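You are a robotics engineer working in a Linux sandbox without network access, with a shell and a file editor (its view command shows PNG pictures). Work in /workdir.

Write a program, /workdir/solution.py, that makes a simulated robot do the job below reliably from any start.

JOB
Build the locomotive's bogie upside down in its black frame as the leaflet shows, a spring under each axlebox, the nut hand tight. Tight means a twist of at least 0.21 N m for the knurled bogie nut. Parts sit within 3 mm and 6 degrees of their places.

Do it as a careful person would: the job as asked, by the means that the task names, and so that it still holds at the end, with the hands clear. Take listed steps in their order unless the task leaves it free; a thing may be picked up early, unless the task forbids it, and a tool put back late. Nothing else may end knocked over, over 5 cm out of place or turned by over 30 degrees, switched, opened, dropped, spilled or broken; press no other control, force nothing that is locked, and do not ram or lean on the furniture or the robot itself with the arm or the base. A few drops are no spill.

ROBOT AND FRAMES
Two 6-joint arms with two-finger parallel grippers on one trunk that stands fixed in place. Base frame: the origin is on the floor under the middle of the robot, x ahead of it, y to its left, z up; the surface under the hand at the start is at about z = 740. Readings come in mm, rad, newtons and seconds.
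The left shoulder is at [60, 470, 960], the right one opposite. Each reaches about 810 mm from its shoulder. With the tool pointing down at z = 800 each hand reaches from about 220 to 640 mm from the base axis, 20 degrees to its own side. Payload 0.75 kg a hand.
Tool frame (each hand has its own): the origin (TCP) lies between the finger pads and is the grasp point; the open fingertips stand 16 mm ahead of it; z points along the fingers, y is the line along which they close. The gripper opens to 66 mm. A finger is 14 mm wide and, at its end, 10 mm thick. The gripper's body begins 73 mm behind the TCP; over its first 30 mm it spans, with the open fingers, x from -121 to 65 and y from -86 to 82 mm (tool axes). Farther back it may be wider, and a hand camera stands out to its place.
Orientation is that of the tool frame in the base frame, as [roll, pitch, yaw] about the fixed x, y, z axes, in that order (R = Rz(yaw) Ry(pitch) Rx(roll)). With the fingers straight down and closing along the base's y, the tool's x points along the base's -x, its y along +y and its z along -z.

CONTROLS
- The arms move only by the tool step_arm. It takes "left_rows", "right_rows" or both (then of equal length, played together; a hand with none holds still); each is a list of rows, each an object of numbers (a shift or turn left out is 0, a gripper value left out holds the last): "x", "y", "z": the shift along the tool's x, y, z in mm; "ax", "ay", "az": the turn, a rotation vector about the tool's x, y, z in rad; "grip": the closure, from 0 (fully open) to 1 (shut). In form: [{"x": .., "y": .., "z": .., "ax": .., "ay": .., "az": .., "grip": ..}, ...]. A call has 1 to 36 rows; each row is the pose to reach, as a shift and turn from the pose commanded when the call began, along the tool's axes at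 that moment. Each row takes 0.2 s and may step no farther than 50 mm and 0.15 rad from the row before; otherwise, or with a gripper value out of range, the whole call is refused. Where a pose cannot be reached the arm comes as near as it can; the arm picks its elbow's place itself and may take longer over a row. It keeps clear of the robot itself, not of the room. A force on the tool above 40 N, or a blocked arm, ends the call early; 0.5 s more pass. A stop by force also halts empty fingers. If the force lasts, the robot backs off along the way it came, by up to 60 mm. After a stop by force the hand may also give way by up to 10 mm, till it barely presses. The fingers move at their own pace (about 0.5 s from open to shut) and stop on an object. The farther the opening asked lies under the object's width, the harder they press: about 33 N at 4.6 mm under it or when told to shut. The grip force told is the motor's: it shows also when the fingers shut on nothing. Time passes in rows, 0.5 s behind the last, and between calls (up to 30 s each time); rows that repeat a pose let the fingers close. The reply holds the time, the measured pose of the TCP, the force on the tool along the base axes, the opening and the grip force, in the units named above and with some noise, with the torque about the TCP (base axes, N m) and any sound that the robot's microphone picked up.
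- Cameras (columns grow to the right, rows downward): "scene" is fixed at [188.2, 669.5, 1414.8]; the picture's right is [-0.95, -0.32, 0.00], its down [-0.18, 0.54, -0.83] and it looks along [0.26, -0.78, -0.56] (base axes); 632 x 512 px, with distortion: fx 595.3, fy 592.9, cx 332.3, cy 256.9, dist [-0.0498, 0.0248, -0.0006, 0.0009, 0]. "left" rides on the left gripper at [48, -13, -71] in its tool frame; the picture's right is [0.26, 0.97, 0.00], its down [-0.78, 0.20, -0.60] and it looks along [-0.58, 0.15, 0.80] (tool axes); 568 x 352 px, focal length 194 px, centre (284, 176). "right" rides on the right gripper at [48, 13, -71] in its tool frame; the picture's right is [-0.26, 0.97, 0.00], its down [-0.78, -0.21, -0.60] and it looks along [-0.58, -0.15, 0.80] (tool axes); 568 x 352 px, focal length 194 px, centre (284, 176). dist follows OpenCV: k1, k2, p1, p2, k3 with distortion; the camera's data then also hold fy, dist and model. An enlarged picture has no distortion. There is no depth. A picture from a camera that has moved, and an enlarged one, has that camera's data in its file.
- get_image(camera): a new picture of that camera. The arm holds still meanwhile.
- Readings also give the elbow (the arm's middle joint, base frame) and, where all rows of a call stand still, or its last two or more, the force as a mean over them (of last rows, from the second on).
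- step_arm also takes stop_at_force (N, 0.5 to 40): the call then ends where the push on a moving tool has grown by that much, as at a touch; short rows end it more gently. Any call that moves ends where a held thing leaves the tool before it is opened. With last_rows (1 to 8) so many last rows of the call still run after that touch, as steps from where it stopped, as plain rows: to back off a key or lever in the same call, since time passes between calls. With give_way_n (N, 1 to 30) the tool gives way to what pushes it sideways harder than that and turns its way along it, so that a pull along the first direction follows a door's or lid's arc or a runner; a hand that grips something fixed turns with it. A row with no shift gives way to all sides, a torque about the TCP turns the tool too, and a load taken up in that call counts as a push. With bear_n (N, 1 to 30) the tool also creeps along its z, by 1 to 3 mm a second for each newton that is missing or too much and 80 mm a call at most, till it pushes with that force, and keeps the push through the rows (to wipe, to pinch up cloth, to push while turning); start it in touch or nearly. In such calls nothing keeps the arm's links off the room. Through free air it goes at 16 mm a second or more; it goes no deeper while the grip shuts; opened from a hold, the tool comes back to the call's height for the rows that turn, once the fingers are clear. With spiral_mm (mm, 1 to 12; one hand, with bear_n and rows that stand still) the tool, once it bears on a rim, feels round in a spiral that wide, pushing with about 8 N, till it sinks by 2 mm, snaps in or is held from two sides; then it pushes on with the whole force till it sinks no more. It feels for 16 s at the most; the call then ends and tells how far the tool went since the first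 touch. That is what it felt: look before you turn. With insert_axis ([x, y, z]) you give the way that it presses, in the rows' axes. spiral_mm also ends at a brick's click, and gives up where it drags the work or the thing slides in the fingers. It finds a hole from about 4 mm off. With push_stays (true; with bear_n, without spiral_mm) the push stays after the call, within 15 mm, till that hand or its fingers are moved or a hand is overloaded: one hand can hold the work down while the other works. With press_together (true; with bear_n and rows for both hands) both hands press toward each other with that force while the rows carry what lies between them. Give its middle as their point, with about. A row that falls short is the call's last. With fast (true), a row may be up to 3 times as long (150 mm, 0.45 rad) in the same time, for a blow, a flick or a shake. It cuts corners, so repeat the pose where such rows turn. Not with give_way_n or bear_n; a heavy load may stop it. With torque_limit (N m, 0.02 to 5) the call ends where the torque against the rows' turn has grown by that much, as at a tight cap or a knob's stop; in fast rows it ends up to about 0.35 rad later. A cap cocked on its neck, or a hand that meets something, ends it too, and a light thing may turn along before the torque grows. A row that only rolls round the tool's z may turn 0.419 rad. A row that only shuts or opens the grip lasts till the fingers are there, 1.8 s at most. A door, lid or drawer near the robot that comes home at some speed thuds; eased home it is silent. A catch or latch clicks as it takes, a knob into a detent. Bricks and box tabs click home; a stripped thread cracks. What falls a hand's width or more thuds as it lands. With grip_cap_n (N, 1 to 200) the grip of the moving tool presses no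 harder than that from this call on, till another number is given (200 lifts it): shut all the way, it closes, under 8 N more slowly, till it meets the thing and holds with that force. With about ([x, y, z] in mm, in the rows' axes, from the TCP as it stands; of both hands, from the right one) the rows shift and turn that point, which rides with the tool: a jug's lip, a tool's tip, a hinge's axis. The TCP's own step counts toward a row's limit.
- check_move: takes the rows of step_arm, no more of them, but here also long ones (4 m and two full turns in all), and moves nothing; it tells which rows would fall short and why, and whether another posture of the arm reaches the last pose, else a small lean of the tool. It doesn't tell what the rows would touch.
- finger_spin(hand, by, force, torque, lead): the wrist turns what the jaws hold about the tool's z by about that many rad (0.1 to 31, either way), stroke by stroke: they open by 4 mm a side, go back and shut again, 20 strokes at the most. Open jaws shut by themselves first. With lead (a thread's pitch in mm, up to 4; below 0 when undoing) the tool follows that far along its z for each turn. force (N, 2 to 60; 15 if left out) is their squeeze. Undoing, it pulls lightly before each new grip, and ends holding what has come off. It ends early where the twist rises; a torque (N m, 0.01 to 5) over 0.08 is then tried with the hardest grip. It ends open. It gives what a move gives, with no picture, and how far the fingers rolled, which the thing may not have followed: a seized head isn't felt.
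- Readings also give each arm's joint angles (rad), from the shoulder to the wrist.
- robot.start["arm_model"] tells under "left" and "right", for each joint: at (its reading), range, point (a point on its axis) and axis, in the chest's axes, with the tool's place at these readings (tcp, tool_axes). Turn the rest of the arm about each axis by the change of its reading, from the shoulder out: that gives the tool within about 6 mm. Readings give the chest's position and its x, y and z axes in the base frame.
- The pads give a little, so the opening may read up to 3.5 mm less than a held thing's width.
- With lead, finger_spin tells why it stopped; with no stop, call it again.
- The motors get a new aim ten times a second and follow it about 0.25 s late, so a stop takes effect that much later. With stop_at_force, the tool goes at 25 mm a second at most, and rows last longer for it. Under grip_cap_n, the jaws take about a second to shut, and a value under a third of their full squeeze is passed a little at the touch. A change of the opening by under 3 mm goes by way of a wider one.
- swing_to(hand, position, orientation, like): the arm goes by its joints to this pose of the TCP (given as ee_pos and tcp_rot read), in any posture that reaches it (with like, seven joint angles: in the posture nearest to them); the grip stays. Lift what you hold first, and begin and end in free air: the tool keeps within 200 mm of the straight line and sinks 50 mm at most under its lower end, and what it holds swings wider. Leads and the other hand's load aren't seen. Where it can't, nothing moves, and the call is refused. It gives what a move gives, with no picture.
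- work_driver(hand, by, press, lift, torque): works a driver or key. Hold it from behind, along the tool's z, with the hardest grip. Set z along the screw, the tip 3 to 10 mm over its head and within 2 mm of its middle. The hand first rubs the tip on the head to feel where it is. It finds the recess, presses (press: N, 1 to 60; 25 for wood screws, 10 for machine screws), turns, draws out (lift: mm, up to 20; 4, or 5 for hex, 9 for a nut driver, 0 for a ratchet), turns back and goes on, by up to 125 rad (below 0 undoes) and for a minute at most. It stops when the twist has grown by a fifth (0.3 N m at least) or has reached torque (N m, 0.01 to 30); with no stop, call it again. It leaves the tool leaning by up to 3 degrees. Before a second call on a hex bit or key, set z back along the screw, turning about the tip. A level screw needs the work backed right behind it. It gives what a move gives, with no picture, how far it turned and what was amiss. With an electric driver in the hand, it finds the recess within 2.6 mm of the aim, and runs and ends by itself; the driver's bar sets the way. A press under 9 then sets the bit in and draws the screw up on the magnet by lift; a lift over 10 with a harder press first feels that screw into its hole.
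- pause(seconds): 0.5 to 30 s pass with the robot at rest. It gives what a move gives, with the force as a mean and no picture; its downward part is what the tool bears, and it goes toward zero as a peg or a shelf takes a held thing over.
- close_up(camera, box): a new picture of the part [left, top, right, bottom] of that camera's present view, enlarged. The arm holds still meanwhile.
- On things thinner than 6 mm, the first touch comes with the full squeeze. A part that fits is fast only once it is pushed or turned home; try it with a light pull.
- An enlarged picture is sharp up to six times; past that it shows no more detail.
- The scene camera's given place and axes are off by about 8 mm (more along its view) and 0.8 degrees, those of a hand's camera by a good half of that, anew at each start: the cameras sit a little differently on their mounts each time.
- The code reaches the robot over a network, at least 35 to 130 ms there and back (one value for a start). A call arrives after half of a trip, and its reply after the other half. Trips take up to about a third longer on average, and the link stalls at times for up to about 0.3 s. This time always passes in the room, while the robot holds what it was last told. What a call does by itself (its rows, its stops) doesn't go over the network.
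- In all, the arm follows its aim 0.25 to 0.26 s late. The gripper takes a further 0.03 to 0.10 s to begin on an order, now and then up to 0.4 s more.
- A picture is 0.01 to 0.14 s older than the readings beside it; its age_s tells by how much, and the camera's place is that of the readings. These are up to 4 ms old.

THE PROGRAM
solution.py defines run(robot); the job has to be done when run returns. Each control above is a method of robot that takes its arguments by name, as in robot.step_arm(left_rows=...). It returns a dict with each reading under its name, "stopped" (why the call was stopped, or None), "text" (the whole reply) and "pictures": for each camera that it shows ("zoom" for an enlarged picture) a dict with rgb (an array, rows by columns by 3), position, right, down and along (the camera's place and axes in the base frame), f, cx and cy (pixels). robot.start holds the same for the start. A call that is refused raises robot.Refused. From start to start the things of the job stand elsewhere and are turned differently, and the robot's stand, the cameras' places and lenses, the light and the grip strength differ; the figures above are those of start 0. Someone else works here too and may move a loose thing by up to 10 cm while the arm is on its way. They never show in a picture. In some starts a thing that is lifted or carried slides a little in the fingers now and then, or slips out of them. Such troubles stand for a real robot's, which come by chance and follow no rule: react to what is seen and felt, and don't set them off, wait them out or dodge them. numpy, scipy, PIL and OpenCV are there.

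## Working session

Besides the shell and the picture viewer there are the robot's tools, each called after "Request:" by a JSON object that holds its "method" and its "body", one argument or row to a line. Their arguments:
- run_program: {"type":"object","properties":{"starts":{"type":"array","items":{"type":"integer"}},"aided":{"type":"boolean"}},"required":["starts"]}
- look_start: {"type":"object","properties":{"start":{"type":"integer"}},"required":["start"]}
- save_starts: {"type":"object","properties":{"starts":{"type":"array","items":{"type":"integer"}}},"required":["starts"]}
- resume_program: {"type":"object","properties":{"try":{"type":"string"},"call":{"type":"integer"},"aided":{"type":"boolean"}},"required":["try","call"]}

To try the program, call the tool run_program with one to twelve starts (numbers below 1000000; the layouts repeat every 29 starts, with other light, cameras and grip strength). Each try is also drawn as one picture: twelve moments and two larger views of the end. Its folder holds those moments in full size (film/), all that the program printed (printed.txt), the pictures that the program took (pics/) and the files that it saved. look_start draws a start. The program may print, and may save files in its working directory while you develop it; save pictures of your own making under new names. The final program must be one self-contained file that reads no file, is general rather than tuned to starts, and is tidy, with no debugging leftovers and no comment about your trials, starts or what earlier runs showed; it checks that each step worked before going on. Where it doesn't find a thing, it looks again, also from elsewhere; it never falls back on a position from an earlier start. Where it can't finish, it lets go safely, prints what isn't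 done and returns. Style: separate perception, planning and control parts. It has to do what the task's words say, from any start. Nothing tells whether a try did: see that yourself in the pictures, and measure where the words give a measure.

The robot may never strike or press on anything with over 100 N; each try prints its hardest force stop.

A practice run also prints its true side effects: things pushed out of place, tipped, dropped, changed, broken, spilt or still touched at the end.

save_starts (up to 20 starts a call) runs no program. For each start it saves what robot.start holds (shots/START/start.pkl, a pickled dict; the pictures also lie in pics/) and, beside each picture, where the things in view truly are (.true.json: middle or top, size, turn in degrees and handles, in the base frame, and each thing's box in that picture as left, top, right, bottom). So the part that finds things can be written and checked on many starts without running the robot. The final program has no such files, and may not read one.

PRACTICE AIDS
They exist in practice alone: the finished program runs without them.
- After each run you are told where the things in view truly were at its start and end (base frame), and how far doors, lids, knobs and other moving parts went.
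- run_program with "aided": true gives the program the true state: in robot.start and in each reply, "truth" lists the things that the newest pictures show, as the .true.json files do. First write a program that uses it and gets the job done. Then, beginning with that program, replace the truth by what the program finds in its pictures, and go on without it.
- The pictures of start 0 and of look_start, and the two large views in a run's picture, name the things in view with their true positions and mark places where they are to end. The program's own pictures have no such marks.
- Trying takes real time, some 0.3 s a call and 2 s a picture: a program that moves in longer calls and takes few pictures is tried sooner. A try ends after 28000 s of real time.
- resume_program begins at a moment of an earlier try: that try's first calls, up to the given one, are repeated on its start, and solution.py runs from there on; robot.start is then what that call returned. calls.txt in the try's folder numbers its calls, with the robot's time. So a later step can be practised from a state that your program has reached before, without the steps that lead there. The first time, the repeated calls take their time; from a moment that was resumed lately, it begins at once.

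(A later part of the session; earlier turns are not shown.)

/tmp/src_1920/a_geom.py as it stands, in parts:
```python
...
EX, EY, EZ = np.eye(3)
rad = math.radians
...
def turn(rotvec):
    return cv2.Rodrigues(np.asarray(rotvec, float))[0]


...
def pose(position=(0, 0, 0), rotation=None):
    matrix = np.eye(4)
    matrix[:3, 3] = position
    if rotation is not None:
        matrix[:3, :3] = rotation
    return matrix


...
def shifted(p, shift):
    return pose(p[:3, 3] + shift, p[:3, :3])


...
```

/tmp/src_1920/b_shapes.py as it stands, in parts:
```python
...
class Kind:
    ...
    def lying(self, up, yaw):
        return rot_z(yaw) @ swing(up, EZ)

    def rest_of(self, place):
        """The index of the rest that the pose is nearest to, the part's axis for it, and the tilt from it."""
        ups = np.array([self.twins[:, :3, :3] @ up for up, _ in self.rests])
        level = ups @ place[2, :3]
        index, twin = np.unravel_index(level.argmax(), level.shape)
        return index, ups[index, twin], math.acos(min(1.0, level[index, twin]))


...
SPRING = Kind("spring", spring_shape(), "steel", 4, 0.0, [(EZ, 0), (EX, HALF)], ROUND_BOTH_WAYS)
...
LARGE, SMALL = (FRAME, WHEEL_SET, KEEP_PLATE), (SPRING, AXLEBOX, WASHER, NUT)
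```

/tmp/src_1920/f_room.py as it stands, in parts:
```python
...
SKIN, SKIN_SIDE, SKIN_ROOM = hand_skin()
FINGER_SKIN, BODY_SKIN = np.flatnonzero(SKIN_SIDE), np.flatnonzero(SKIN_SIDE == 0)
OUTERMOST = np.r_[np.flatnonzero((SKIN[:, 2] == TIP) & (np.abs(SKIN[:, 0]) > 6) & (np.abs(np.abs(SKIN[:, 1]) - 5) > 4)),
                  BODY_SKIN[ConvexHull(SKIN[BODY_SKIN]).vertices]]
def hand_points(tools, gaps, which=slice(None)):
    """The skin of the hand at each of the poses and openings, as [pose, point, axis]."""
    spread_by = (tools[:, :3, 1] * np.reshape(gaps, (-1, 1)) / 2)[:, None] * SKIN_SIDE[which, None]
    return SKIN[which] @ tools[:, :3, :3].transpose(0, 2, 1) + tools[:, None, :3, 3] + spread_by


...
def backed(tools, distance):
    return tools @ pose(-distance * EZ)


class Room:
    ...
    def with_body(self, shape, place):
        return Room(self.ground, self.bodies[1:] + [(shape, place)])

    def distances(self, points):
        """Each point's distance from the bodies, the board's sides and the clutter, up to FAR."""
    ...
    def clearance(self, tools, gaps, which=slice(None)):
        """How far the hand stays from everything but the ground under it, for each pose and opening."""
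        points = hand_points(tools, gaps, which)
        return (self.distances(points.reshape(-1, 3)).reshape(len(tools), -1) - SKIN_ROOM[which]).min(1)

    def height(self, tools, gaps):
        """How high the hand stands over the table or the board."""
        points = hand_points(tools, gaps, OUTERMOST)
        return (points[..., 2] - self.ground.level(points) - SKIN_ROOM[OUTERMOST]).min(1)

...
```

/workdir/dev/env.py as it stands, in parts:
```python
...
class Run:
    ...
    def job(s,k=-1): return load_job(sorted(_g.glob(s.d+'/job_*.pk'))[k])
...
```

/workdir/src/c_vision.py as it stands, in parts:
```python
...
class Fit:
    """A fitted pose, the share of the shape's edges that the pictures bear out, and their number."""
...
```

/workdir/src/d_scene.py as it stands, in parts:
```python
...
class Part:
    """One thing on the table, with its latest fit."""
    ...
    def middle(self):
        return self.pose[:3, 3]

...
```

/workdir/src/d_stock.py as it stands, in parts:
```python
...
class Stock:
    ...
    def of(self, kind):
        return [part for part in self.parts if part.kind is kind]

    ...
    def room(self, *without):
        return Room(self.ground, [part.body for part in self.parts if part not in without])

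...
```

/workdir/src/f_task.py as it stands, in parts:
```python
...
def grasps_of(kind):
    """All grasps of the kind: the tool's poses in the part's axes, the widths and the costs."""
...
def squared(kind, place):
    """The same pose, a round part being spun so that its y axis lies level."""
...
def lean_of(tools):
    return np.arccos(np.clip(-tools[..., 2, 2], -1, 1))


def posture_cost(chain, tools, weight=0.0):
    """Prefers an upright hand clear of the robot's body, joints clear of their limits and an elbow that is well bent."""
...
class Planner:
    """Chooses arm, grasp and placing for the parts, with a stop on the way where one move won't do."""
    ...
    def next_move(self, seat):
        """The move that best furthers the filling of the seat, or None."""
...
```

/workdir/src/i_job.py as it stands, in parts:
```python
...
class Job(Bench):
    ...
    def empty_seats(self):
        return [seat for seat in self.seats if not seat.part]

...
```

View /tmp/a.png

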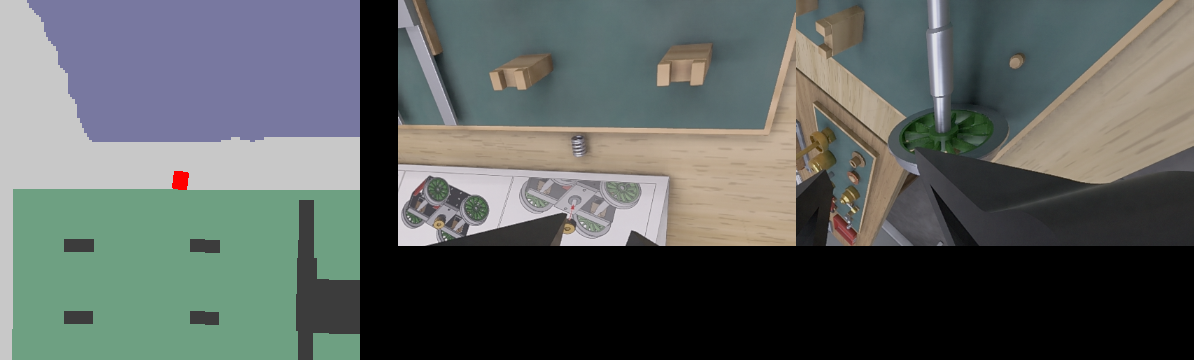

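```bash
cd /workdir; cat > /tmp/t1.py <<'EOF'
exec(open('/workdir/dev/t_plan.py').read().split("if __name__")[0])
R=Run('052_14'); j=R.job(-1); S=j.stock
P=[p for p in S.of(SPRING) if p.middle[0]>600][0]; P.pose=shifted(P.pose,(2,0.5,0)); start=squared(SPRING,P.pose)
others=S.room(P); room=others.with_body(SPRING.shape,start); arm=j.left
g0,w0,c0=grasps_of(SPRING); up=SPRING.rest_of(start)[1]; lev=np.abs(g0[:,:3,1]@up)<0.6
for skew in range(-60,61,10):
    g=pose(rotation=turn(rad(skew)*up))@g0[lev]; w=w0[lev]+9.1*abs(rad(skew)); c=c0[lev]; T=start@g
    pc=posture_cost(arm.chain,T); ok=np.isfinite(pc)&(room.height(T,w+8)>0.4)&(lean_of(T)<rad(65))
    if not ok.any(): continue
    T,w,c,pc,ww=T[ok],w[ok],c[ok],pc[ok],w0[lev][ok]
    cl=np.minimum(others.clearance(T,w+5),others.clearance(backed(T,10),w+5))
    k=np.argmax(np.minimum(cl,4)-0.5*c-0.1*pc)
    pts=hand_points(T[k:k+1],w[k]+5)[0]; d=others.distances(pts)-SKIN_ROOM; i=d.argmin()
    print(skew,ok.sum(),'clear %.1f'%cl[k],'lean %.0f'%np.degrees(lean_of(T[k])),'w',ww[k],'c %.1f pc %.1f'%(c[k],pc[k]),'roll %.0f'%np.degrees(np.arcsin(T[k,2,1])),SKIN[i],pts[i],'minlean %.0f'%np.degrees(lean_of(T).min()))
EOF
python3 /tmp/t1.py; sed -n '/^def fixtures_shape/,/^class Kind/p' src/b_shapes.py | head -50; grep -n "FIXTURES\b" src/b_shapes.py
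```

```text
-20 8 clear -1.5 lean 38 w 11.7 c 1.3 pc 1.2 roll -0 [  7. -10.   8.] [627.1   68.14 747.13] minlean 37
-10 24 clear 0.5 lean 38 w 11.7 c 1.9 pc 1.5 roll -0 [ 28.   -19.25 -50.  ] [577.03  72.48 781.55] minlean 37
0 8 clear -4.5 lean 45 w 11.7 c 1.5 pc 1.6 roll -0 [ 67. -24. -87.] [523.97  71.9  771.66] minlean 45
def fixtures_shape():
    """The wooden stands, rails and pegs on the board."""
    shape = Shape(3.0)
    for side in (1, -1):
        shape.box((18, -103 + 30 * side, 10), (78, -87 + 30 * side, 20))
        for y in (20, 125):
            shape.box((53 + 30 * side, y - 12, 10), (63 + 30 * side, y + 12, 46))
            for prong in (1, -1):
                shape.box((53 + 30 * side, y + 5.7 * prong, 46), (63 + 30 * side, y + 12 * prong, 53))
    for y in (-35, 25, 85, 145):
        shape.lathe([(3.6, 10), (3.6, 16)], pose((-100, y, 0)))
    shape.lathe([(7, 10), (7, 18)], pose((*WASHER_REST[:2], 0)))
    shape.lathe([(3.5, 18), (3.5, 24)], pose((*WASHER_REST[:2], 0)))
    return shape.finish()


def frame_shape():
    shape, top, floor = Shape(1.5), PLATE_TOP - 0.3, SLOT_FLOOR - 0.3
    for side in (1, -1):
        inner, outer = 24.05 * side, 35.85 * side
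        shape.box((-91.6, inner, 0.4), (91.6, outer, floor))
        shape.box((-48.4, inner, floor), (48.4, outer, top))
        shape.box((84.2 * side, -24.05, 0.4), (91.6 * side, 24.05, 16.7))
        shape.lathe([(2.6, top), (2.6, 57), (1.5, 59)], pose((0, 30 * side, 0)), rings=[2])
        for end in (1, -1):
            shape.box((71.6 * end, inner, floor), (91.6 * end, outer, top))
            shape.lathe([(3.7, floor), (3.7, 19), (2.3, 21)], pose((60 * end, 30 * side, 0)), rings=[2])
    shape.box((-21.9, -24.05, 0.4), (21.9, 24.05, 21.4))
    shape.lathe([(4, 21.4), (4, STUD_TOP - 1.5), (2.6, STUD_TOP)], rings=[2])
    return shape.finish()


def spring_shape():
    shape = Shape(0.5)
    shape.lathe([(5.5, -7), (5.85, -6), (5.85, 6), (5.5, 7)], rings=[0, 3])
    for z in (-7, 7):
        shape.ring(4.5, pose(z * EZ))
    return shape.finish()


def axlebox_shape():
    shape, wide, inner, groove = Shape(0.7), 9.3, 6.6, 5.35
    arc = [(groove * math.cos(a), 4.9 - groove * math.sin(a)) for a in np.linspace(0, math.pi / 2, 6)]
    for side in (1, -1):
        for (x0, z0), (x1, z1) in zip(arc, arc[1:]):
            shape.solid([(side * x, y, z) for y in (-wide, wide)
                         for x, z in ((x0, z0), (x1, z1), (x0, -10.99), (x1, -10.99))], edges=False)
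            for y in (-wide, wide):
                shape.line((side * x0, y, z0), (side * x1, y, z1))
        shape.solid([(side * x, y, z) for y in (-inner, inner) for x, z in
150:BOARD, RIM, FIXTURES = board_shape(), rim_shape(), fixtures_shape()
```

```bash
cd /workdir; cat > /tmp/t1.py <<'EOF'
exec(open('/workdir/dev/env.py').read())
import cProfile,pstats,resource
R=Run('052_13'); j=R.job(-1); S=j.stock
S.parts=[p for p in S.parts if p.kind is not SPRING or p.seat]
P=Part(SPRING,Fit(pose((510.8,-434.2,745.85),SPRING.lying(EX,rad(120))),0.8,0)); S.parts.append(P)
print([len(grasps_of(k)[0]) for k in SMALL+LARGE], len(SKIN), len(FINGER_SKIN), len(OUTERMOST), resource.getrusage(0).ru_maxrss//1000)
bm=Planner.best_move
def spy(self,arm,part,start,rest,sites,*a,**k):
    t=time.time(); m=bm(self,arm,part,start,rest,sites,*a,**k); print(arm.side,rest,len(sites),k.get('askew'),m and round(m.cost,1),'%.1fs'%(time.time()-t),resource.getrusage(0).ru_maxrss//1000,end=' | '); return m
Planner.best_move=spy
pr=cProfile.Profile(); pr.enable(); m=j.planner.next_move(j.empty_seats()[0]); pr.disable(); print(m and m.cost)
pstats.Stats(pr).sort_stats('cumtime').print_stats(14)
EOF
python3 /tmp/t1.py | cut -c1-900 | grep -v '^$'; sed -n '/    def joints/,/    def slack/p' src/e_kin.py
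```

```text
[37888, 7352, 23111, 38976, 384, 8064, 3168] 971 728 38 195
right 1 120 False None 35.1s 664 | right 0 2 None None 0.1s 664 | right 0 120 False None 0.3s 664 | right 1 120 False None 55.3s 697 | right 1 120 True None 77.6s 2494 | right 0 2 None None 0.1s 2494 | right 0 120 False None 0.2s 2494 | right 1 120 False None 20.3s 2494 | right 1 120 True None 99.0s 2498 | None
         125979 function calls (125950 primitive calls) in 288.438 seconds
   Ordered by: cumulative time
   List reduced from 280 to 14 due to restriction <14>
   ncalls  tottime  percall  cumtime  percall filename:lineno(function)
        1    0.000    0.000  288.438  288.438 /workdir/src/f_task.py:409(next_move)
        7    0.000    0.000  288.138   41.163 /workdir/src/f_task.py:334(onto_table)
        9    0.010    0.001  288.105   32.012 /tmp/t1.py:8(spy)
        9    2.601    0.289  288.094   32.010 /workdir/src/f_task.py:258(best_move)
       18    0.005    0.000  277.401   15.411 /workdir/src/f_task.py:184(pose_cost)
       18    1.024    0.057  277.395   15.411 /workdir/src/f_task.py:108(posture_cost)
        2    0.000    0.000  253.303  126.652 /workdir/src/f_task.py:343(plan)
       18  115.471    6.415  234.866   13.048 /workdir/src/f_room.py:45(platform_gap)
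        3    0.000    0.000  119.791   39.930 {built-in method builtins.next}
        2    0.000    0.000  119.791   59.895 /workdir/src/f_task.py:421(<genexpr>)
        1    0.000    0.000  119.791  119.791 /workdir/src/f_task.py:369(unblocking)
       54  119.012    2.204  119.012    2.204 /workdir/src/f_room.py:47(<genexpr>)
      101    8.808    0.087   39.969    0.396 /workdir/src/e_kin.py:35(joints)
        1    0.000    0.000   35.135   35.135 /workdir/src/f_task.py:385(making_room)
    def joints(self, tools):
        """The elbow-up joint angles for one tool pose or a stack of them."""
        x, y, z = np.moveaxis(tools[..., :3, 3] - HAND * tools[..., :3, 2] - self.shoulder, -1, 0)
        upper = norm(UPPER_ARM)
        bend = np.arccos(np.clip((x * x + y * y + z * z - upper ** 2 - FOREARM ** 2) / (2 * upper * FOREARM), -1, 1))
        waist = np.arctan2(y, x)
        rise = np.arctan2(np.hypot(x, y), z) - np.arctan2(FOREARM * np.sin(bend), upper + FOREARM * np.cos(bend))
        cw, sw, cp, sp = np.cos(waist), np.sin(waist), np.cos(rise + bend), np.sin(rise + bend)
        fore = np.stack([np.stack(axis, -1) for axis in ((cw * cp, sw * cp, -sp), (-sw, cw, 0 * sw),
                                                         (cw * sp, sw * sp, cp))], -2)
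        m = fore @ tools[..., :3, :3]
        return np.stack([waist, rise - CRANK, bend + CRANK, np.arctan2(m[..., 1, 2], m[..., 0, 2]),
                         np.arccos(np.clip(m[..., 2, 2], -1, 1)), np.arctan2(m[..., 2, 1], -m[..., 2, 0])], -1)

    def slack(self, tools):
```

```bash
cd /workdir; wc -l src/*.py; ls runs | tail -12
```

```text
   236 src/a_geom.py
   188 src/b_shapes.py
   229 src/c_vision.py
   101 src/d_calib.py
   358 src/d_scene.py
   172 src/d_stock.py
    86 src/d_stray.py
   104 src/e_kin.py
   180 src/f_room.py
   446 src/f_task.py
   225 src/g_arm.py
   253 src/h_eyes.py
   422 src/i_job.py
  3000 total
051_start11
051_start12
051_start2
051_start4
051_start7
051_start8
052_start0
052_start10
052_start13
052_start14
052_start6
052_start7
```

```bash
cd /workdir; cat src/f_task.py
```

```text
# ======================================================================================
# Planning: how to take a part, and where to put it
# ======================================================================================

def contacts(a, b, across=(0 * EX,)):
    return np.vstack([np.linspace(a, b, 11) + shift for shift in across])


def holds_of(kind):
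    """The ways to pinch the kind: middle, closing axis, width, where the pads touch it (from the
    middle), the share of that to be covered, the depths in the hand to try, and a cost."""
    end_ring = circle(1.0, 12)
    if kind is SPRING:
        return [(0 * EZ, EY, 11.7, contacts(-6.5 * EZ, 6.5 * EZ), 0.6, (10, 11.5, 13, 14, 15), 0),
                (0 * EZ, EZ, 14.0, 5 * end_ring, 0.6, (10, 12, 14), 0.3)]
    if kind is AXLEBOX:
        upright = (-10 * EZ, 10 * EZ)
        return [(0 * EZ, EY, 18.6, contacts(*upright, (-5 * EX, 0 * EX, 5 * EX)), 0.5, (8, 11, 14, 17, 20), 0),
                (0 * EZ, EX, 30.0, contacts(*upright, (-8 * EY, 8 * EY)), 0.25, (7, 10, 13, 16, 19), 0.3)] + [
                (0 * EZ, side * EZ, 22.0, contacts(-8 * EY, 8 * EY, (-7 * EX, 7 * EX)), 0.3, (9, 12), 1.5) for side in (1, -1)]
    if kind is WASHER:
        return [(0 * EZ, EY, 22.6, contacts(-1.5 * EZ, 1.5 * EZ), 0.9, (11, 12.3, 13.6, 14.6), 0)]
    if kind is NUT:
        return [(3 * EZ, EY, 27.8, contacts(-5.5 * EZ, 5.5 * EZ), 0.85, (5, 8, 10, 12, 14), 0)] + [
            (0 * EZ, side * EZ, 18.0, 7 * end_ring, 0.5, (6, 9, 12), 0.3) for side in (1, -1)]
    if kind is WHEEL_SET:
        return [(z * EZ, EY, 13.0, contacts(-4 * EZ, 4 * EZ), 0.6, (6,), 0.06 * abs(z)) for z in (0, 7)] + [
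            (vec(31, 0, 47.5), side * EZ, 11.0, contacts(-4 * EX, 4 * EX), 0.6, (2,), 3.0) for side in (1, -1)]
    if kind is KEEP_PLATE:
        return [(y * EY, EX, 44.0, contacts(-3.5 * EZ, 3.5 * EZ), 0.9, (8, 10.5, 13), 0.04 * abs(y)) for y in (0, 8, -8)] + [
            (vec(x, 30, -2.3), side * EY, 12.0, contacts(-4 * EX, 4 * EX), 0.6, (9, 12, 14.5), 1 + 0.02 * abs(x))
            for x in (-45, -35, 35, 45) for side in (1, -1)]
    return [(30 * EY + 42 * EZ + x * EX, side * EY, 11.8, contacts(-4 * EZ, 4 * EZ), 0.6, (4,), 0)
            for x in (-20, 20) for side in (1, -1)]


@functools.lru_cache(maxsize=None)
def grasps_of(kind):
    """All grasps of the kind: the tool's poses in the part's axes, the widths and the costs."""
    tools, widths, costs = [], [], []
    for middle, closing, width, touched, wanted, depths, cost in holds_of(kind):
        first = unit(np.cross(closing, EX if abs(closing[0]) < 0.5 else EY))
        for angle in np.radians(np.arange(0, 360, 7.5)):
            along = turn(angle * closing) @ first
            axes = np.c_[np.cross(closing, along), closing, along]
            for aside, depth in itertools.product((0, 2.5, -2.5, 4.5, -4.5, 6.5, -6.5) if kind in SMALL else (0,), depths):
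                x, _, z = (touched @ axes + (aside, 0, depth)).T
                covered = np.clip(np.minimum(7 - np.abs(x), TIP - z) / 4, 0, 1).mean() / wanted
                if covered > 0.2:
                    tools.append(pose(middle - axes @ (aside, 0, depth), axes))
                    widths.append(width)
                    costs.append(cost + 0.06 * abs(aside) + 0.01 * depth + 3 * max(0.0, 1 - covered) ** 2)
    tools = (kind.twins[:, None] @ np.array(tools)).reshape(-1, 4, 4)
    distinct = np.unique(tools[:, :3].reshape(-1, 12).round(2) + 0.0, axis=0, return_index=True)[1]
    return tools[distinct], np.take(widths, distinct, mode="wrap"), np.take(costs, distinct, mode="wrap")


def skewed_grasps(kind, place):
    """Grasps that meet the lying part askew. They will do to bring it nearer, but not to turn or fit it."""
    grasps, widths, costs = grasps_of(kind)
    up, skews = kind.rest_of(place)[1], np.radians((-30, -20, -10, 10, 20, 30))
    level = np.abs(grasps[:, :3, 1] @ up) < 0.3
    return (np.concatenate([pose(rotation=turn(skew * up)) @ grasps[level] for skew in skews]),
            np.concatenate([widths[level] + kind.shape.radius * abs(skew) for skew in skews]),
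            np.concatenate([costs[level] + 1 + 4 * abs(skew) for skew in skews]))


def squared(kind, place):
    """The same pose, a round part being spun so that its y axis lies level."""
    if len(kind.twins) == len(TWOFOLD):
        return place
    axis = place[:3, 2]
    level = unit(np.cross(axis, EZ if abs(axis[2]) < 0.999 else EX))
    return pose(place[:3, 3], np.c_[np.cross(level, axis), level, axis])


def aligned(kind, place, like):
    """The same pose, as the twin that is turned least from the other pose."""
    twins = place @ kind.twins
    place = twins[np.einsum("nij,ij->n", twins[:, :3, :3], like[:3, :3]).argmax()]
    if len(kind.twins) == len(TWOFOLD):
        return place
    return pose(place[:3, 3], swing(like[:3, 2], place[:3, 2]) @ like[:3, :3])


def stances(kind, rest):
    """The part's orientations in that rest, but for turns about the vertical."""
    turned = pose(rotation=kind.lying(kind.rests[rest][0], 0)) @ kind.twins
    return turned[np.unique(turned[:, 2, :3].round(3) + 0.0, axis=0, return_index=True)[1]]


@functools.lru_cache(maxsize=None)
def underside(kind, rest):
    """Points on the part's lower side, as it lies in that rest on the origin."""
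    place = stances(kind, rest)[0]
    box = apply(place, kind.shape.box_corners)
    axes = [np.linspace(a, b, 2 + int((b - a) / step)) for a, b, step in zip(box.min(0), box.max(0), (8, 8, 3))]
    points = np.stack(np.meshgrid(*axes), -1).reshape(-1, 3)
    points = points[kind.shape.distance(apply(inverse(place), points)) < 2.5]
    return points[np.unique(points[:, :2], axis=0, return_index=True)[1]] - box[:, 2].min() * EZ


def lean_of(tools):
    return np.arccos(np.clip(-tools[..., 2, 2], -1, 1))


def posture_cost(chain, tools, weight=0.0):
    """Prefers an upright hand clear of the robot's body, joints clear of their limits and an elbow that is well bent."""
    q = chain.joints(tools)
    slack = np.minimum(q - JOINT_LOW, JOINT_HIGH - q).min(-1)
    wrist, off_platform = tools[..., :2, 3] - HAND * tools[..., :2, 2], platform_gap(tools)
    possible = (slack > 0.02) & (np.linalg.norm(wrist, axis=-1) > 235) & (wrist[..., 0] > 190) & (off_platform > 6)
    cost = 1.5 * lean_of(tools) ** 2 + 3 * np.maximum(0.15 - slack, 0) + 0.02 * np.abs(q[..., 5]) + 0.15 * q[..., 3] ** 2
    cost += 0.1 * np.maximum(26 - off_platform, 0)
    cost += (0.4 + 0.1 * weight) * (np.maximum(false_force(q, weight) - 23, 0) / 6) ** 2
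    excess = overload(q, weight) + 0.1
    return np.where(possible, cost + (excess > 0) * (0.8 + 0.5 * excess), np.inf)


def crowding(clearance, least):
    cost = 6 / np.maximum(clearance, 1.0) ** 2 - 6 / FAR ** 2 + 6 * np.maximum(1 - clearance, 0)
    return np.where(clearance > least, cost, np.inf)


def cheapest(costs, count):
    """The indices of the lowest finite costs."""
    order = np.argsort(costs)[:count]
    return order[np.isfinite(costs[order])]


class Seat:
    """A place in the frame: a part's pose there, and how far above it the part first meets the frame
    (clear), has to be in line (entry), would slide home by itself (guided) and is to be let go (drop)."""

    def __init__(self, kind, position, clear, entry, guided, drop=0.0):
        self.kind, self.position = kind, vec(*position)
        self.clear, self.entry, self.guided, self.drop = clear, entry, guided, drop
        self.yaws = {WHEEL_SET: (90, 270), WASHER: range(0, 360, 45), NUT: range(0, 360, 45)}.get(kind, (0, 180))
        self.pose = pose(position, kind.lying(kind.rests[0][0], rad(self.yaws[0])))
        self.part, self.attempts = None, 0


def seats_in_order():
    return ([Seat(SPRING, (x, y, 21), 38, 7, 3.1) for x, y in SLOTS] + [Seat(AXLEBOX, (x, y, 39), 24, 24, 13) for x, y in SLOTS]
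            + [Seat(WHEEL_SET, (x, 0, 41.3), 50, 14.3, 11.6, 8.5) for x in (60, -60)]
            + [Seat(KEEP_PLATE, (0, 0, 56), 31, 26, 3.1), Seat(WASHER, (0, 0, 62), 18, 18, 10, 4.5), Seat(NUT, (0, 0, 73), 14, 14, 10.1, 7)])


class Move:
    """One pick and place: the tool's pose in the part's axes, and the part's pose where it is let go."""

    def __init__(self, arm, part, start, grasp, width, openings, goal, seat, cost):
        self.arm, self.part, self.start, self.grasp, self.width = arm, part, start, grasp, width
        self.opening, self.release = openings
        self.goal, self.seat, self.cost = goal, seat, cost
        self.askew = False

    @property
    def pick(self):
        return self.start @ self.grasp

    def is_held(self):
        return self.width - 4.5 - 0.55 * self.askew * self.part.kind.shape.radius < self.arm.gap < self.width + 2.5


APPROACH, MOST_LEAN = 18.0, rad(53)


def hover_over(kind, tools):
    return raised(backed(tools, APPROACH), 24 if kind in SMALL else 50)


class Planner:
    """Chooses arm, grasp and placing for the parts, with a stop on the way where one move won't do."""

    STOP_COST, GOOD_COST, POOR_COST = 1.2, 2.2, 9.2
    ROOM_TO_TAKE, ROOM_TO_LEAVE = -0.3, 1.0

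    def __init__(self, stock, left, right):
        self.stock, self.left, self.right = stock, left, right
        self.mishaps = []

    def pose_cost(self, arm, tools, kind):
        """The cost of the postures, and of being like those in which something went wrong."""
        costs = posture_cost(arm.chain, tools, kind.weight)
        for failed in self.mishaps:
            alike = (tools[..., :3, :3] * failed[:3, :3]).sum((-1, -2)) > 2.9
            costs += 2.5 * alike * (np.linalg.norm(tools[..., :3, 3] - failed[:3, 3], axis=-1) < 30)
        return costs

    def picks(self, arm, part, start, room, askew):
        """The grasps that the arm reaches above the ground, with their widths and first costs."""
        grasps, widths, costs = skewed_grasps(part.kind, start) if askew else grasps_of(part.kind)
        down = grasps[:, :3, 2] @ start[2, :3] < -math.cos(MOST_LEAN)
        grasps, widths, costs = grasps[down], widths[down], costs[down]
        height = room.height(start @ grasps, widths + 8)
        costs = costs + self.pose_cost(arm, start @ grasps, part.kind) + 0.2 * np.maximum(3 - height, 0)
        keep = np.isfinite(costs) & (height > 0.4)
        return grasps[keep], widths[keep], costs[keep]

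    def taking(self, arm, kind, tools, widths, room, others):
        """The cost of what stands near each pick, and the opening that leaves most room."""
        openings = np.minimum(widths[:, None] + 2 * vec(7, 4, 2.3), OPENING)
        clear = np.array([room.clearance(tools, gaps, FINGER_SKIN) for gaps in openings.T])
        opening = openings[np.arange(len(tools)), (clear + 0.05 * openings.T * (clear > 1.0)).argmax(0)]
        clear, hover = clear.max(0), hover_over(kind, tools)
        good = np.flatnonzero(clear > self.ROOM_TO_TAKE)
        if len(good):
            way = [(room, tools, opening, BODY_SKIN), (room, backed(tools, APPROACH / 2), opening, FINGER_SKIN),
                   (room, backed(tools, APPROACH), opening, slice(None)), (others, raised(tools, 12), widths, FINGER_SKIN)]
            clear[good] = np.min([clear[good]] + [space.clearance(poses[good], gaps[good], skin) for space, poses, gaps, skin in way], 0)
        reached = arm.chain.slack(np.array([hover, raised(tools, 25)])).min(0) > -0.08
        return np.where(reached, crowding(clear, self.ROOM_TO_TAKE), np.inf), opening

    def leaving(self, arm, tools, widths, room, rise):
        """The cost of what stands near each placing, and the opening to let go with."""
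        openings = np.minimum(widths[:, None] + 2 * vec(4.5, 2.5), OPENING)
        clear = np.array([room.clearance(tools, gaps, FINGER_SKIN) for gaps in openings.T])
        choice = (clear[0] < np.minimum(clear[1], 3.0)).astype(int)
        clear = clear[choice, np.arange(len(tools))]
        good = np.flatnonzero(clear > self.ROOM_TO_LEAVE)
        if len(good):
            clear[good] = np.minimum(clear[good], room.clearance(tools[good], widths[good]))
        reached = arm.chain.slack(raised(tools, rise)) > 0
        return np.where(reached, crowding(clear, self.ROOM_TO_LEAVE) + 0.3 * choice, np.inf), openings[np.arange(len(tools)), choice]

    def settings(self, kind, grasps, widths, rest, seat):
        """The ways to set the grasped part down about the origin: the grasp's index, the part's pose, a cost."""
        ways = stances(kind, rest)
        index, way = np.nonzero(lean_of(ways @ grasps[:, None]) < MOST_LEAN + rad(20))
        places, costs = ways[way], np.zeros(len(index))
        if not len(index):
            return index, places, costs
        if kind.rests[rest][1] == 0:
            closing = (places @ grasps[index])[:, :2, 1]
            places[:, :3, :3] = Rotation.from_euler("z", np.arctan2(*closing.T)[:, None]).as_matrix() @ places[:, :3, :3]
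        tools = places @ grasps[index]
        if seat:
            keep = lean_of(tools) < rad(40)
            if kind is NUT:
                keep = (lean_of(tools) < rad(1)) & (np.linalg.norm(tools[:, :2, 3], axis=1) < 0.5)
            return index[keep], raised(places[keep], seat.drop), 2 * lean_of(tools[keep]) ** 2
        steep = np.flatnonzero((lean_of(tools) > rad(25)) & (np.abs(tools[:, 2, 1]) < 0.05) & (kind in SMALL))
        hinges = unit(np.cross(tools[steep, :3, 2], -EZ))
        for tilt in (rad(10), rad(20)) if len(steep) else ():
            tipped = places[steep]
            tipped[:, :3, :3] = Rotation.from_rotvec(tilt * hinges).as_matrix() @ tipped[:, :3, :3]
            index, places = np.r_[index, index[steep]], np.concatenate([places, tipped])
            costs = np.r_[costs, np.full(len(steep), 12 * tilt ** 2)]
        places = raised(places, -(places[:, 2, :3] @ kind.shape.vertices.T).min(1))
        tools = places @ grasps[index]
        lowest = (hand_points(tools, widths[index] + 9, OUTERMOST)[..., 2] - 2 * SKIN_ROOM[OUTERMOST]).min(1)
        drop = np.maximum(1.0 - lowest, 0)
        keep = (drop < (7 if kind is KEEP_PLATE else 5)) & (lean_of(tools) < MOST_LEAN)
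        return index[keep], raised(places, drop)[keep], (costs + 0.4 * drop)[keep]

    def best_move(self, arm, part, start, rest, sites, site_costs, seat=None, held=None, ignoring=(), askew=False):
        """The cheapest move of the part from the start onto one of the sites (level poses), or None.

        Reach is reckoned for all pairs of grasp and site; the room around them only for the most
        promising ones. With held (a move under way), the grasp is given.
        """
        kind, start = part.kind, squared(part.kind, start)
        others = self.stock.room(part, *ignoring)
        room = others.with_body(kind.shape, start)
        grasps, widths, costs = (held.grasp[None], vec(held.width), vec(0)) if held else self.picks(arm, part, start, room, askew)
        index, places, extra = self.settings(kind, grasps, widths, rest, seat)
        if not len(index) or not len(sites):
            return None
        _, samples, alike = np.unique((places @ grasps[index])[:, :3].reshape(-1, 12).round(1) + 0.0, True, True, axis=0)
        tools, alike = sites @ (places @ grasps[index])[samples, None], alike.ravel()
        placing = self.pose_cost(arm, tools, kind) + site_costs
        if seat:
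            placing += 8 * np.maximum(overload(arm.chain.joints(tools), kind.weight) + 0.1, 0)
        rise = seat.clear + 8 - seat.drop if seat else 25
        opening, release = np.full(len(grasps), held.opening if held else np.nan), np.full(placing.shape, np.nan)
        for effort in itertools.count():
            picking, unseen = costs[index] + extra, np.isnan(opening[index])
            hoped, checked = picking + placing.min(1)[alike], np.where(np.isnan(release), np.inf, placing)
            known = np.where(unseen, np.inf, picking + checked.min(1)[alike])
            if known.min() <= hoped.min() + 0.05 * effort or effort > 40:
                break
            if unseen[hoped.argmin()]:
                batch = np.unique(index[cheapest(np.where(unseen, hoped, np.inf), 60 + 12 * effort)])
                more, opening[batch] = self.taking(arm, kind, start @ grasps[batch], widths[batch], room, others)
                costs[batch] += more
            else:
                lead = np.full(len(samples), np.inf)
                np.minimum.at(lead, alike[~unseen], picking[~unseen])
                batch = cheapest(np.where(np.isnan(release), lead[:, None] + placing, np.inf).ravel(), 60 + 12 * effort)
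                batch = np.unravel_index(batch, placing.shape)
                more, release[batch] = self.leaving(arm, tools[batch], widths[index[samples[batch[0]]]], others, rise)
                placing[batch] += more
        row = known.argmin()
        if np.isinf(known[row]):
            return None
        chosen, site = index[row], checked[alike[row]].argmin()
        move = Move(arm, part, start, grasps[chosen], widths[chosen], (opening[chosen], release[alike[row], site]),
                    sites[site] @ places[row], seat, known[row] - 0.8 * site_costs[site])
        move.askew = held.askew if held else askew
        return move

    def into_frame(self, part, start, seat, **options):
        sites = np.array([self.stock.frame.pose @ pose(seat.position, rot_z(rad(yaw))) for yaw in seat.yaws])
        return self.best_move(self.right, part, start, 0, sites, np.zeros(len(sites)), seat, **options)

    def free_sites(self, arm, part, rest, away_from=(), ignoring=()):
        """Bare level places where the arm may leave the part for the right hand, and their costs."""
        kind, room, spots = part.kind, self.stock.room(part, *ignoring), GRID[4::8, 4::8].reshape(-1, 2)
        reach = {a: np.linalg.norm(spots - a.chain.shoulder[:2], axis=1) for a in (arm, self.right)}
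        costs = (np.maximum(reach[self.right] - 555, 0) / 50) ** 2 + (np.maximum(reach[arm] - 570, 0) / 90) ** 2
        costs += np.linalg.norm(spots - part.middle[:2], axis=1) / 500 + 30 / (at(room.ground.room, spots) + 1)
        costs += np.maximum(330 - np.minimum(np.linalg.norm(spots, axis=1), reach[self.right]), 0) / 40
        costs += 5 * np.maximum(1 - np.linalg.norm(spots - self.stock.frame.middle[:2], axis=1) / (150 + kind.shape.radius), 0)
        for point in away_from:
            costs += 8 * (np.linalg.norm(spots - point[:2], axis=1) < 70 + kind.shape.radius)
        usable = (costs < 12) & at(room.ground.open, spots) & (room.ground.beyond_board(spots) < 340)
        spots, costs = np.c_[spots[usable], room.ground.level(spots[usable])], costs[usable]
        turns, under = np.array([rot_z(rad(yaw)) for yaw in range(0, 360, 15)]), underside(kind, rest)
        feet, rest_of_it = (spots[:, None, None] + under[which] @ turns.transpose(0, 2, 1) for which in (under[:, 2] < 12, under[:, 2] >= 12))
        free = at(room.free, feet).min(2) * (room.ground.level(feet) == spots[:, None, None, 2]).all(2)
        free *= (rest_of_it[..., 2] + 6 > np.maximum(at(room.skyline, rest_of_it), at(room.ground.canopy, rest_of_it) + FAR)).all(2)
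        costs = costs[:, None] + np.where(free > 7, 12 / np.maximum(free, 1), np.inf)
        sites, site_costs = [], []
        while len(sites) < 110 and np.isfinite(costs).any():
            best = costs.min(1).argmin()
            for yaw in np.flatnonzero(np.isfinite(costs[best])):
                sites.append(pose(spots[best], turns[yaw]))
                site_costs.append(costs[best, yaw])
            costs[np.linalg.norm(spots - spots[best], axis=1) < 45] = np.inf
        return np.array(sites), np.array(site_costs)

    def onto_table(self, part, start, rest, away_from=(), ignoring=(), askew=False):
        """For each arm that can, its best move of the part to a free place, where it is to lie in that rest."""
        for arm in (self.right, self.left):
            if norm(start[:2, 3] - arm.chain.shoulder[:2]) < 790:
                sites = self.free_sites(arm, part, rest, away_from, ignoring)
                move = self.best_move(arm, part, start, rest, *sites, ignoring=ignoring, askew=askew)
                if move:
                    yield move

    def plan(self, part, seat, start=None, stops=2, ignoring=()):
        """The first move of the cheapest way into the seat with so many stops at most, and that way's cost."""
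        start = part.pose if start is None else start
        best = self.into_frame(part, start, seat, ignoring=ignoring)
        best, cost = (best, best.cost) if best else (None, np.inf)
        lies = part.kind.rest_of(start)[0]
        ways = [(0, 0, False, self.GOOD_COST)] * (stops > 0)
        if stops > 1:
            ways += [(rest, 1, False, self.POOR_COST) for rest in {lies, 1 if lies else 0}]
            ways += [(lies, 1, True, self.POOR_COST)] * (part.kind in SMALL and part.kind.rests[lies][1] > 0)
        for rest, more_stops, askew, good_enough in ways:
            for move in self.onto_table(part, start, rest, ignoring=ignoring, askew=askew) if cost > good_enough else ():
                if move.cost + self.STOP_COST < cost:
                    onward = self.plan(part, seat, levelled(part.kind, move.goal), more_stops, ignoring)[1]
                    if move.cost + self.STOP_COST + onward < cost:
                        best, cost = move, move.cost + self.STOP_COST + onward
        return best, cost

    def clearing(self, part, away_from):
        """The cheapest move of the part, as it lies, away from the points, or None.

        The right arm is preferred, since the places that both arms reach are few.
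        """
        moves = self.onto_table(part, part.pose, part.kind.rest_of(part.pose)[0], away_from)
        return min(moves, key=lambda move: move.cost + 3 * (move.arm is self.left), default=None)

    def unblocking(self, part, seat, worth):
        """A move that takes away a thing which keeps the part from a way cheaper than worth, or None."""
        near = [other for other in self.stock.loose() if other is not part]
        wanted, cost = self.plan(part, seat, ignoring=near) if near else (None, np.inf)
        if not cost < worth:
            return None
        gap = {other: min(norm(other.middle - place[:3, 3]) for place in (wanted.start, wanted.goal)) for other in near}
        near = sorted((other for other in near if gap[other] < 240), key=lambda other: gap[other] - other.kind.shape.radius)
        for other in near[::-1]:
            rest = [thing for thing in near if thing is not other]
            move, its_cost = self.plan(part, seat, ignoring=rest)
            if its_cost < cost + 2:
                near, wanted = rest, move
        hand = [backed(tool, distance)[:3, 3] for tool in (wanted.pick, wanted.goal @ wanted.grasp) for distance in (0, 120)]
        return next(filter(None, (self.clearing(other, hand) for other in near)), None)

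    def making_room(self, seat):
        """A move that takes away a part astray in the frame, or one that the wheels would shut in; or None."""
        frame = self.stock.frame
        for part in self.stock.loose():
            points = np.abs(apply(inverse(frame.pose) @ part.pose, part.kind.shape.vertices)[:, :2])
            under_wheels = seat.kind is WHEEL_SET and (points - BOGIE_HALF).max(1).min() < (20 if part.kind in SMALL else 4)
            astray = self.stock.in_frame(part)
            move = self.clearing(part, [frame.middle]) if under_wheels or astray else None
            if astray and not move:
                move = self.undoing(part)
            if move:
                return move
        return None

    def undoing(self, part):
        """A move that takes off the topmost of the fitted parts which shut in this one, or None."""
        if any(other.kind in LARGE and self.stock.in_frame(other) for other in self.stock.loose()):
            return None
        for kind, reach in ((WASHER, 200), (KEEP_PLATE, 200), (WHEEL_SET, 90), (AXLEBOX, 30)):
            covers = [other for other in self.stock.of(kind) if other.seat and norm((other.middle - part.middle)[:2]) < reach]
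            if covers:
                return self.clearing(min(covers, key=lambda other: norm(other.middle - part.middle)), [self.stock.frame.middle])
        return None

    def next_move(self, seat):
        """The move that best furthers the filling of the seat, or None."""
        move, ways = self.making_room(seat), []
        if move:
            return move
        parts = [part for part in self.stock.loose() if part.kind is seat.kind]
        for part in sorted(parts, key=lambda part: norm(part.middle - self.right.chain.shoulder) + 100 * part.misses):
            move, cost = self.plan(part, seat)
            if cost < self.POOR_COST:
                return move
            ways.append((cost, part, move))
        ways.sort(key=lambda way: way[0])
        moves = itertools.chain((self.unblocking(part, seat, cost - 5) for cost, part, _ in ways), (way[2] for way in ways))
        return next(filter(None, moves), None)

    def adapt(self, move):
        """Keep the move's grasp for the part as now seen; tells whether that is still a good one."""
        part = move.part
        start = aligned(part.kind, part.pose, move.start)
        change, move.start = difference(start, move.start), start
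        if norm(change[:3]) > 25 or norm(change[3:]) > rad(25):
            return False
        others = self.stock.room(part)
        room, pick, widths = others.with_body(part.kind.shape, start), move.pick[None], vec(move.width)
        cost, opening = self.taking(move.arm, part.kind, pick, widths, room, others)
        move.opening, height = opening[0], room.height(pick, opening)[0]
        log("  adapt", change * np.r_[1, 1, 1, 57, 57, 57], cost, height)  # DEV
        return cost[0] < max(6.0, move.cost + 2) and height > -0.5 and move.arm.chain.slack(move.pick) > 0

    def setting_aside(self, held):
        """A move that puts what the hand holds on a free place, or else back where it lay."""
        part = held.part
        for rest in range(len(part.kind.rests)):
            move = self.best_move(held.arm, part, held.start, rest, *self.free_sites(held.arm, part, rest), held=held)
            if move:
                return move
        held.goal, held.release, held.seat = held.start, held.opening, None
        return held
```

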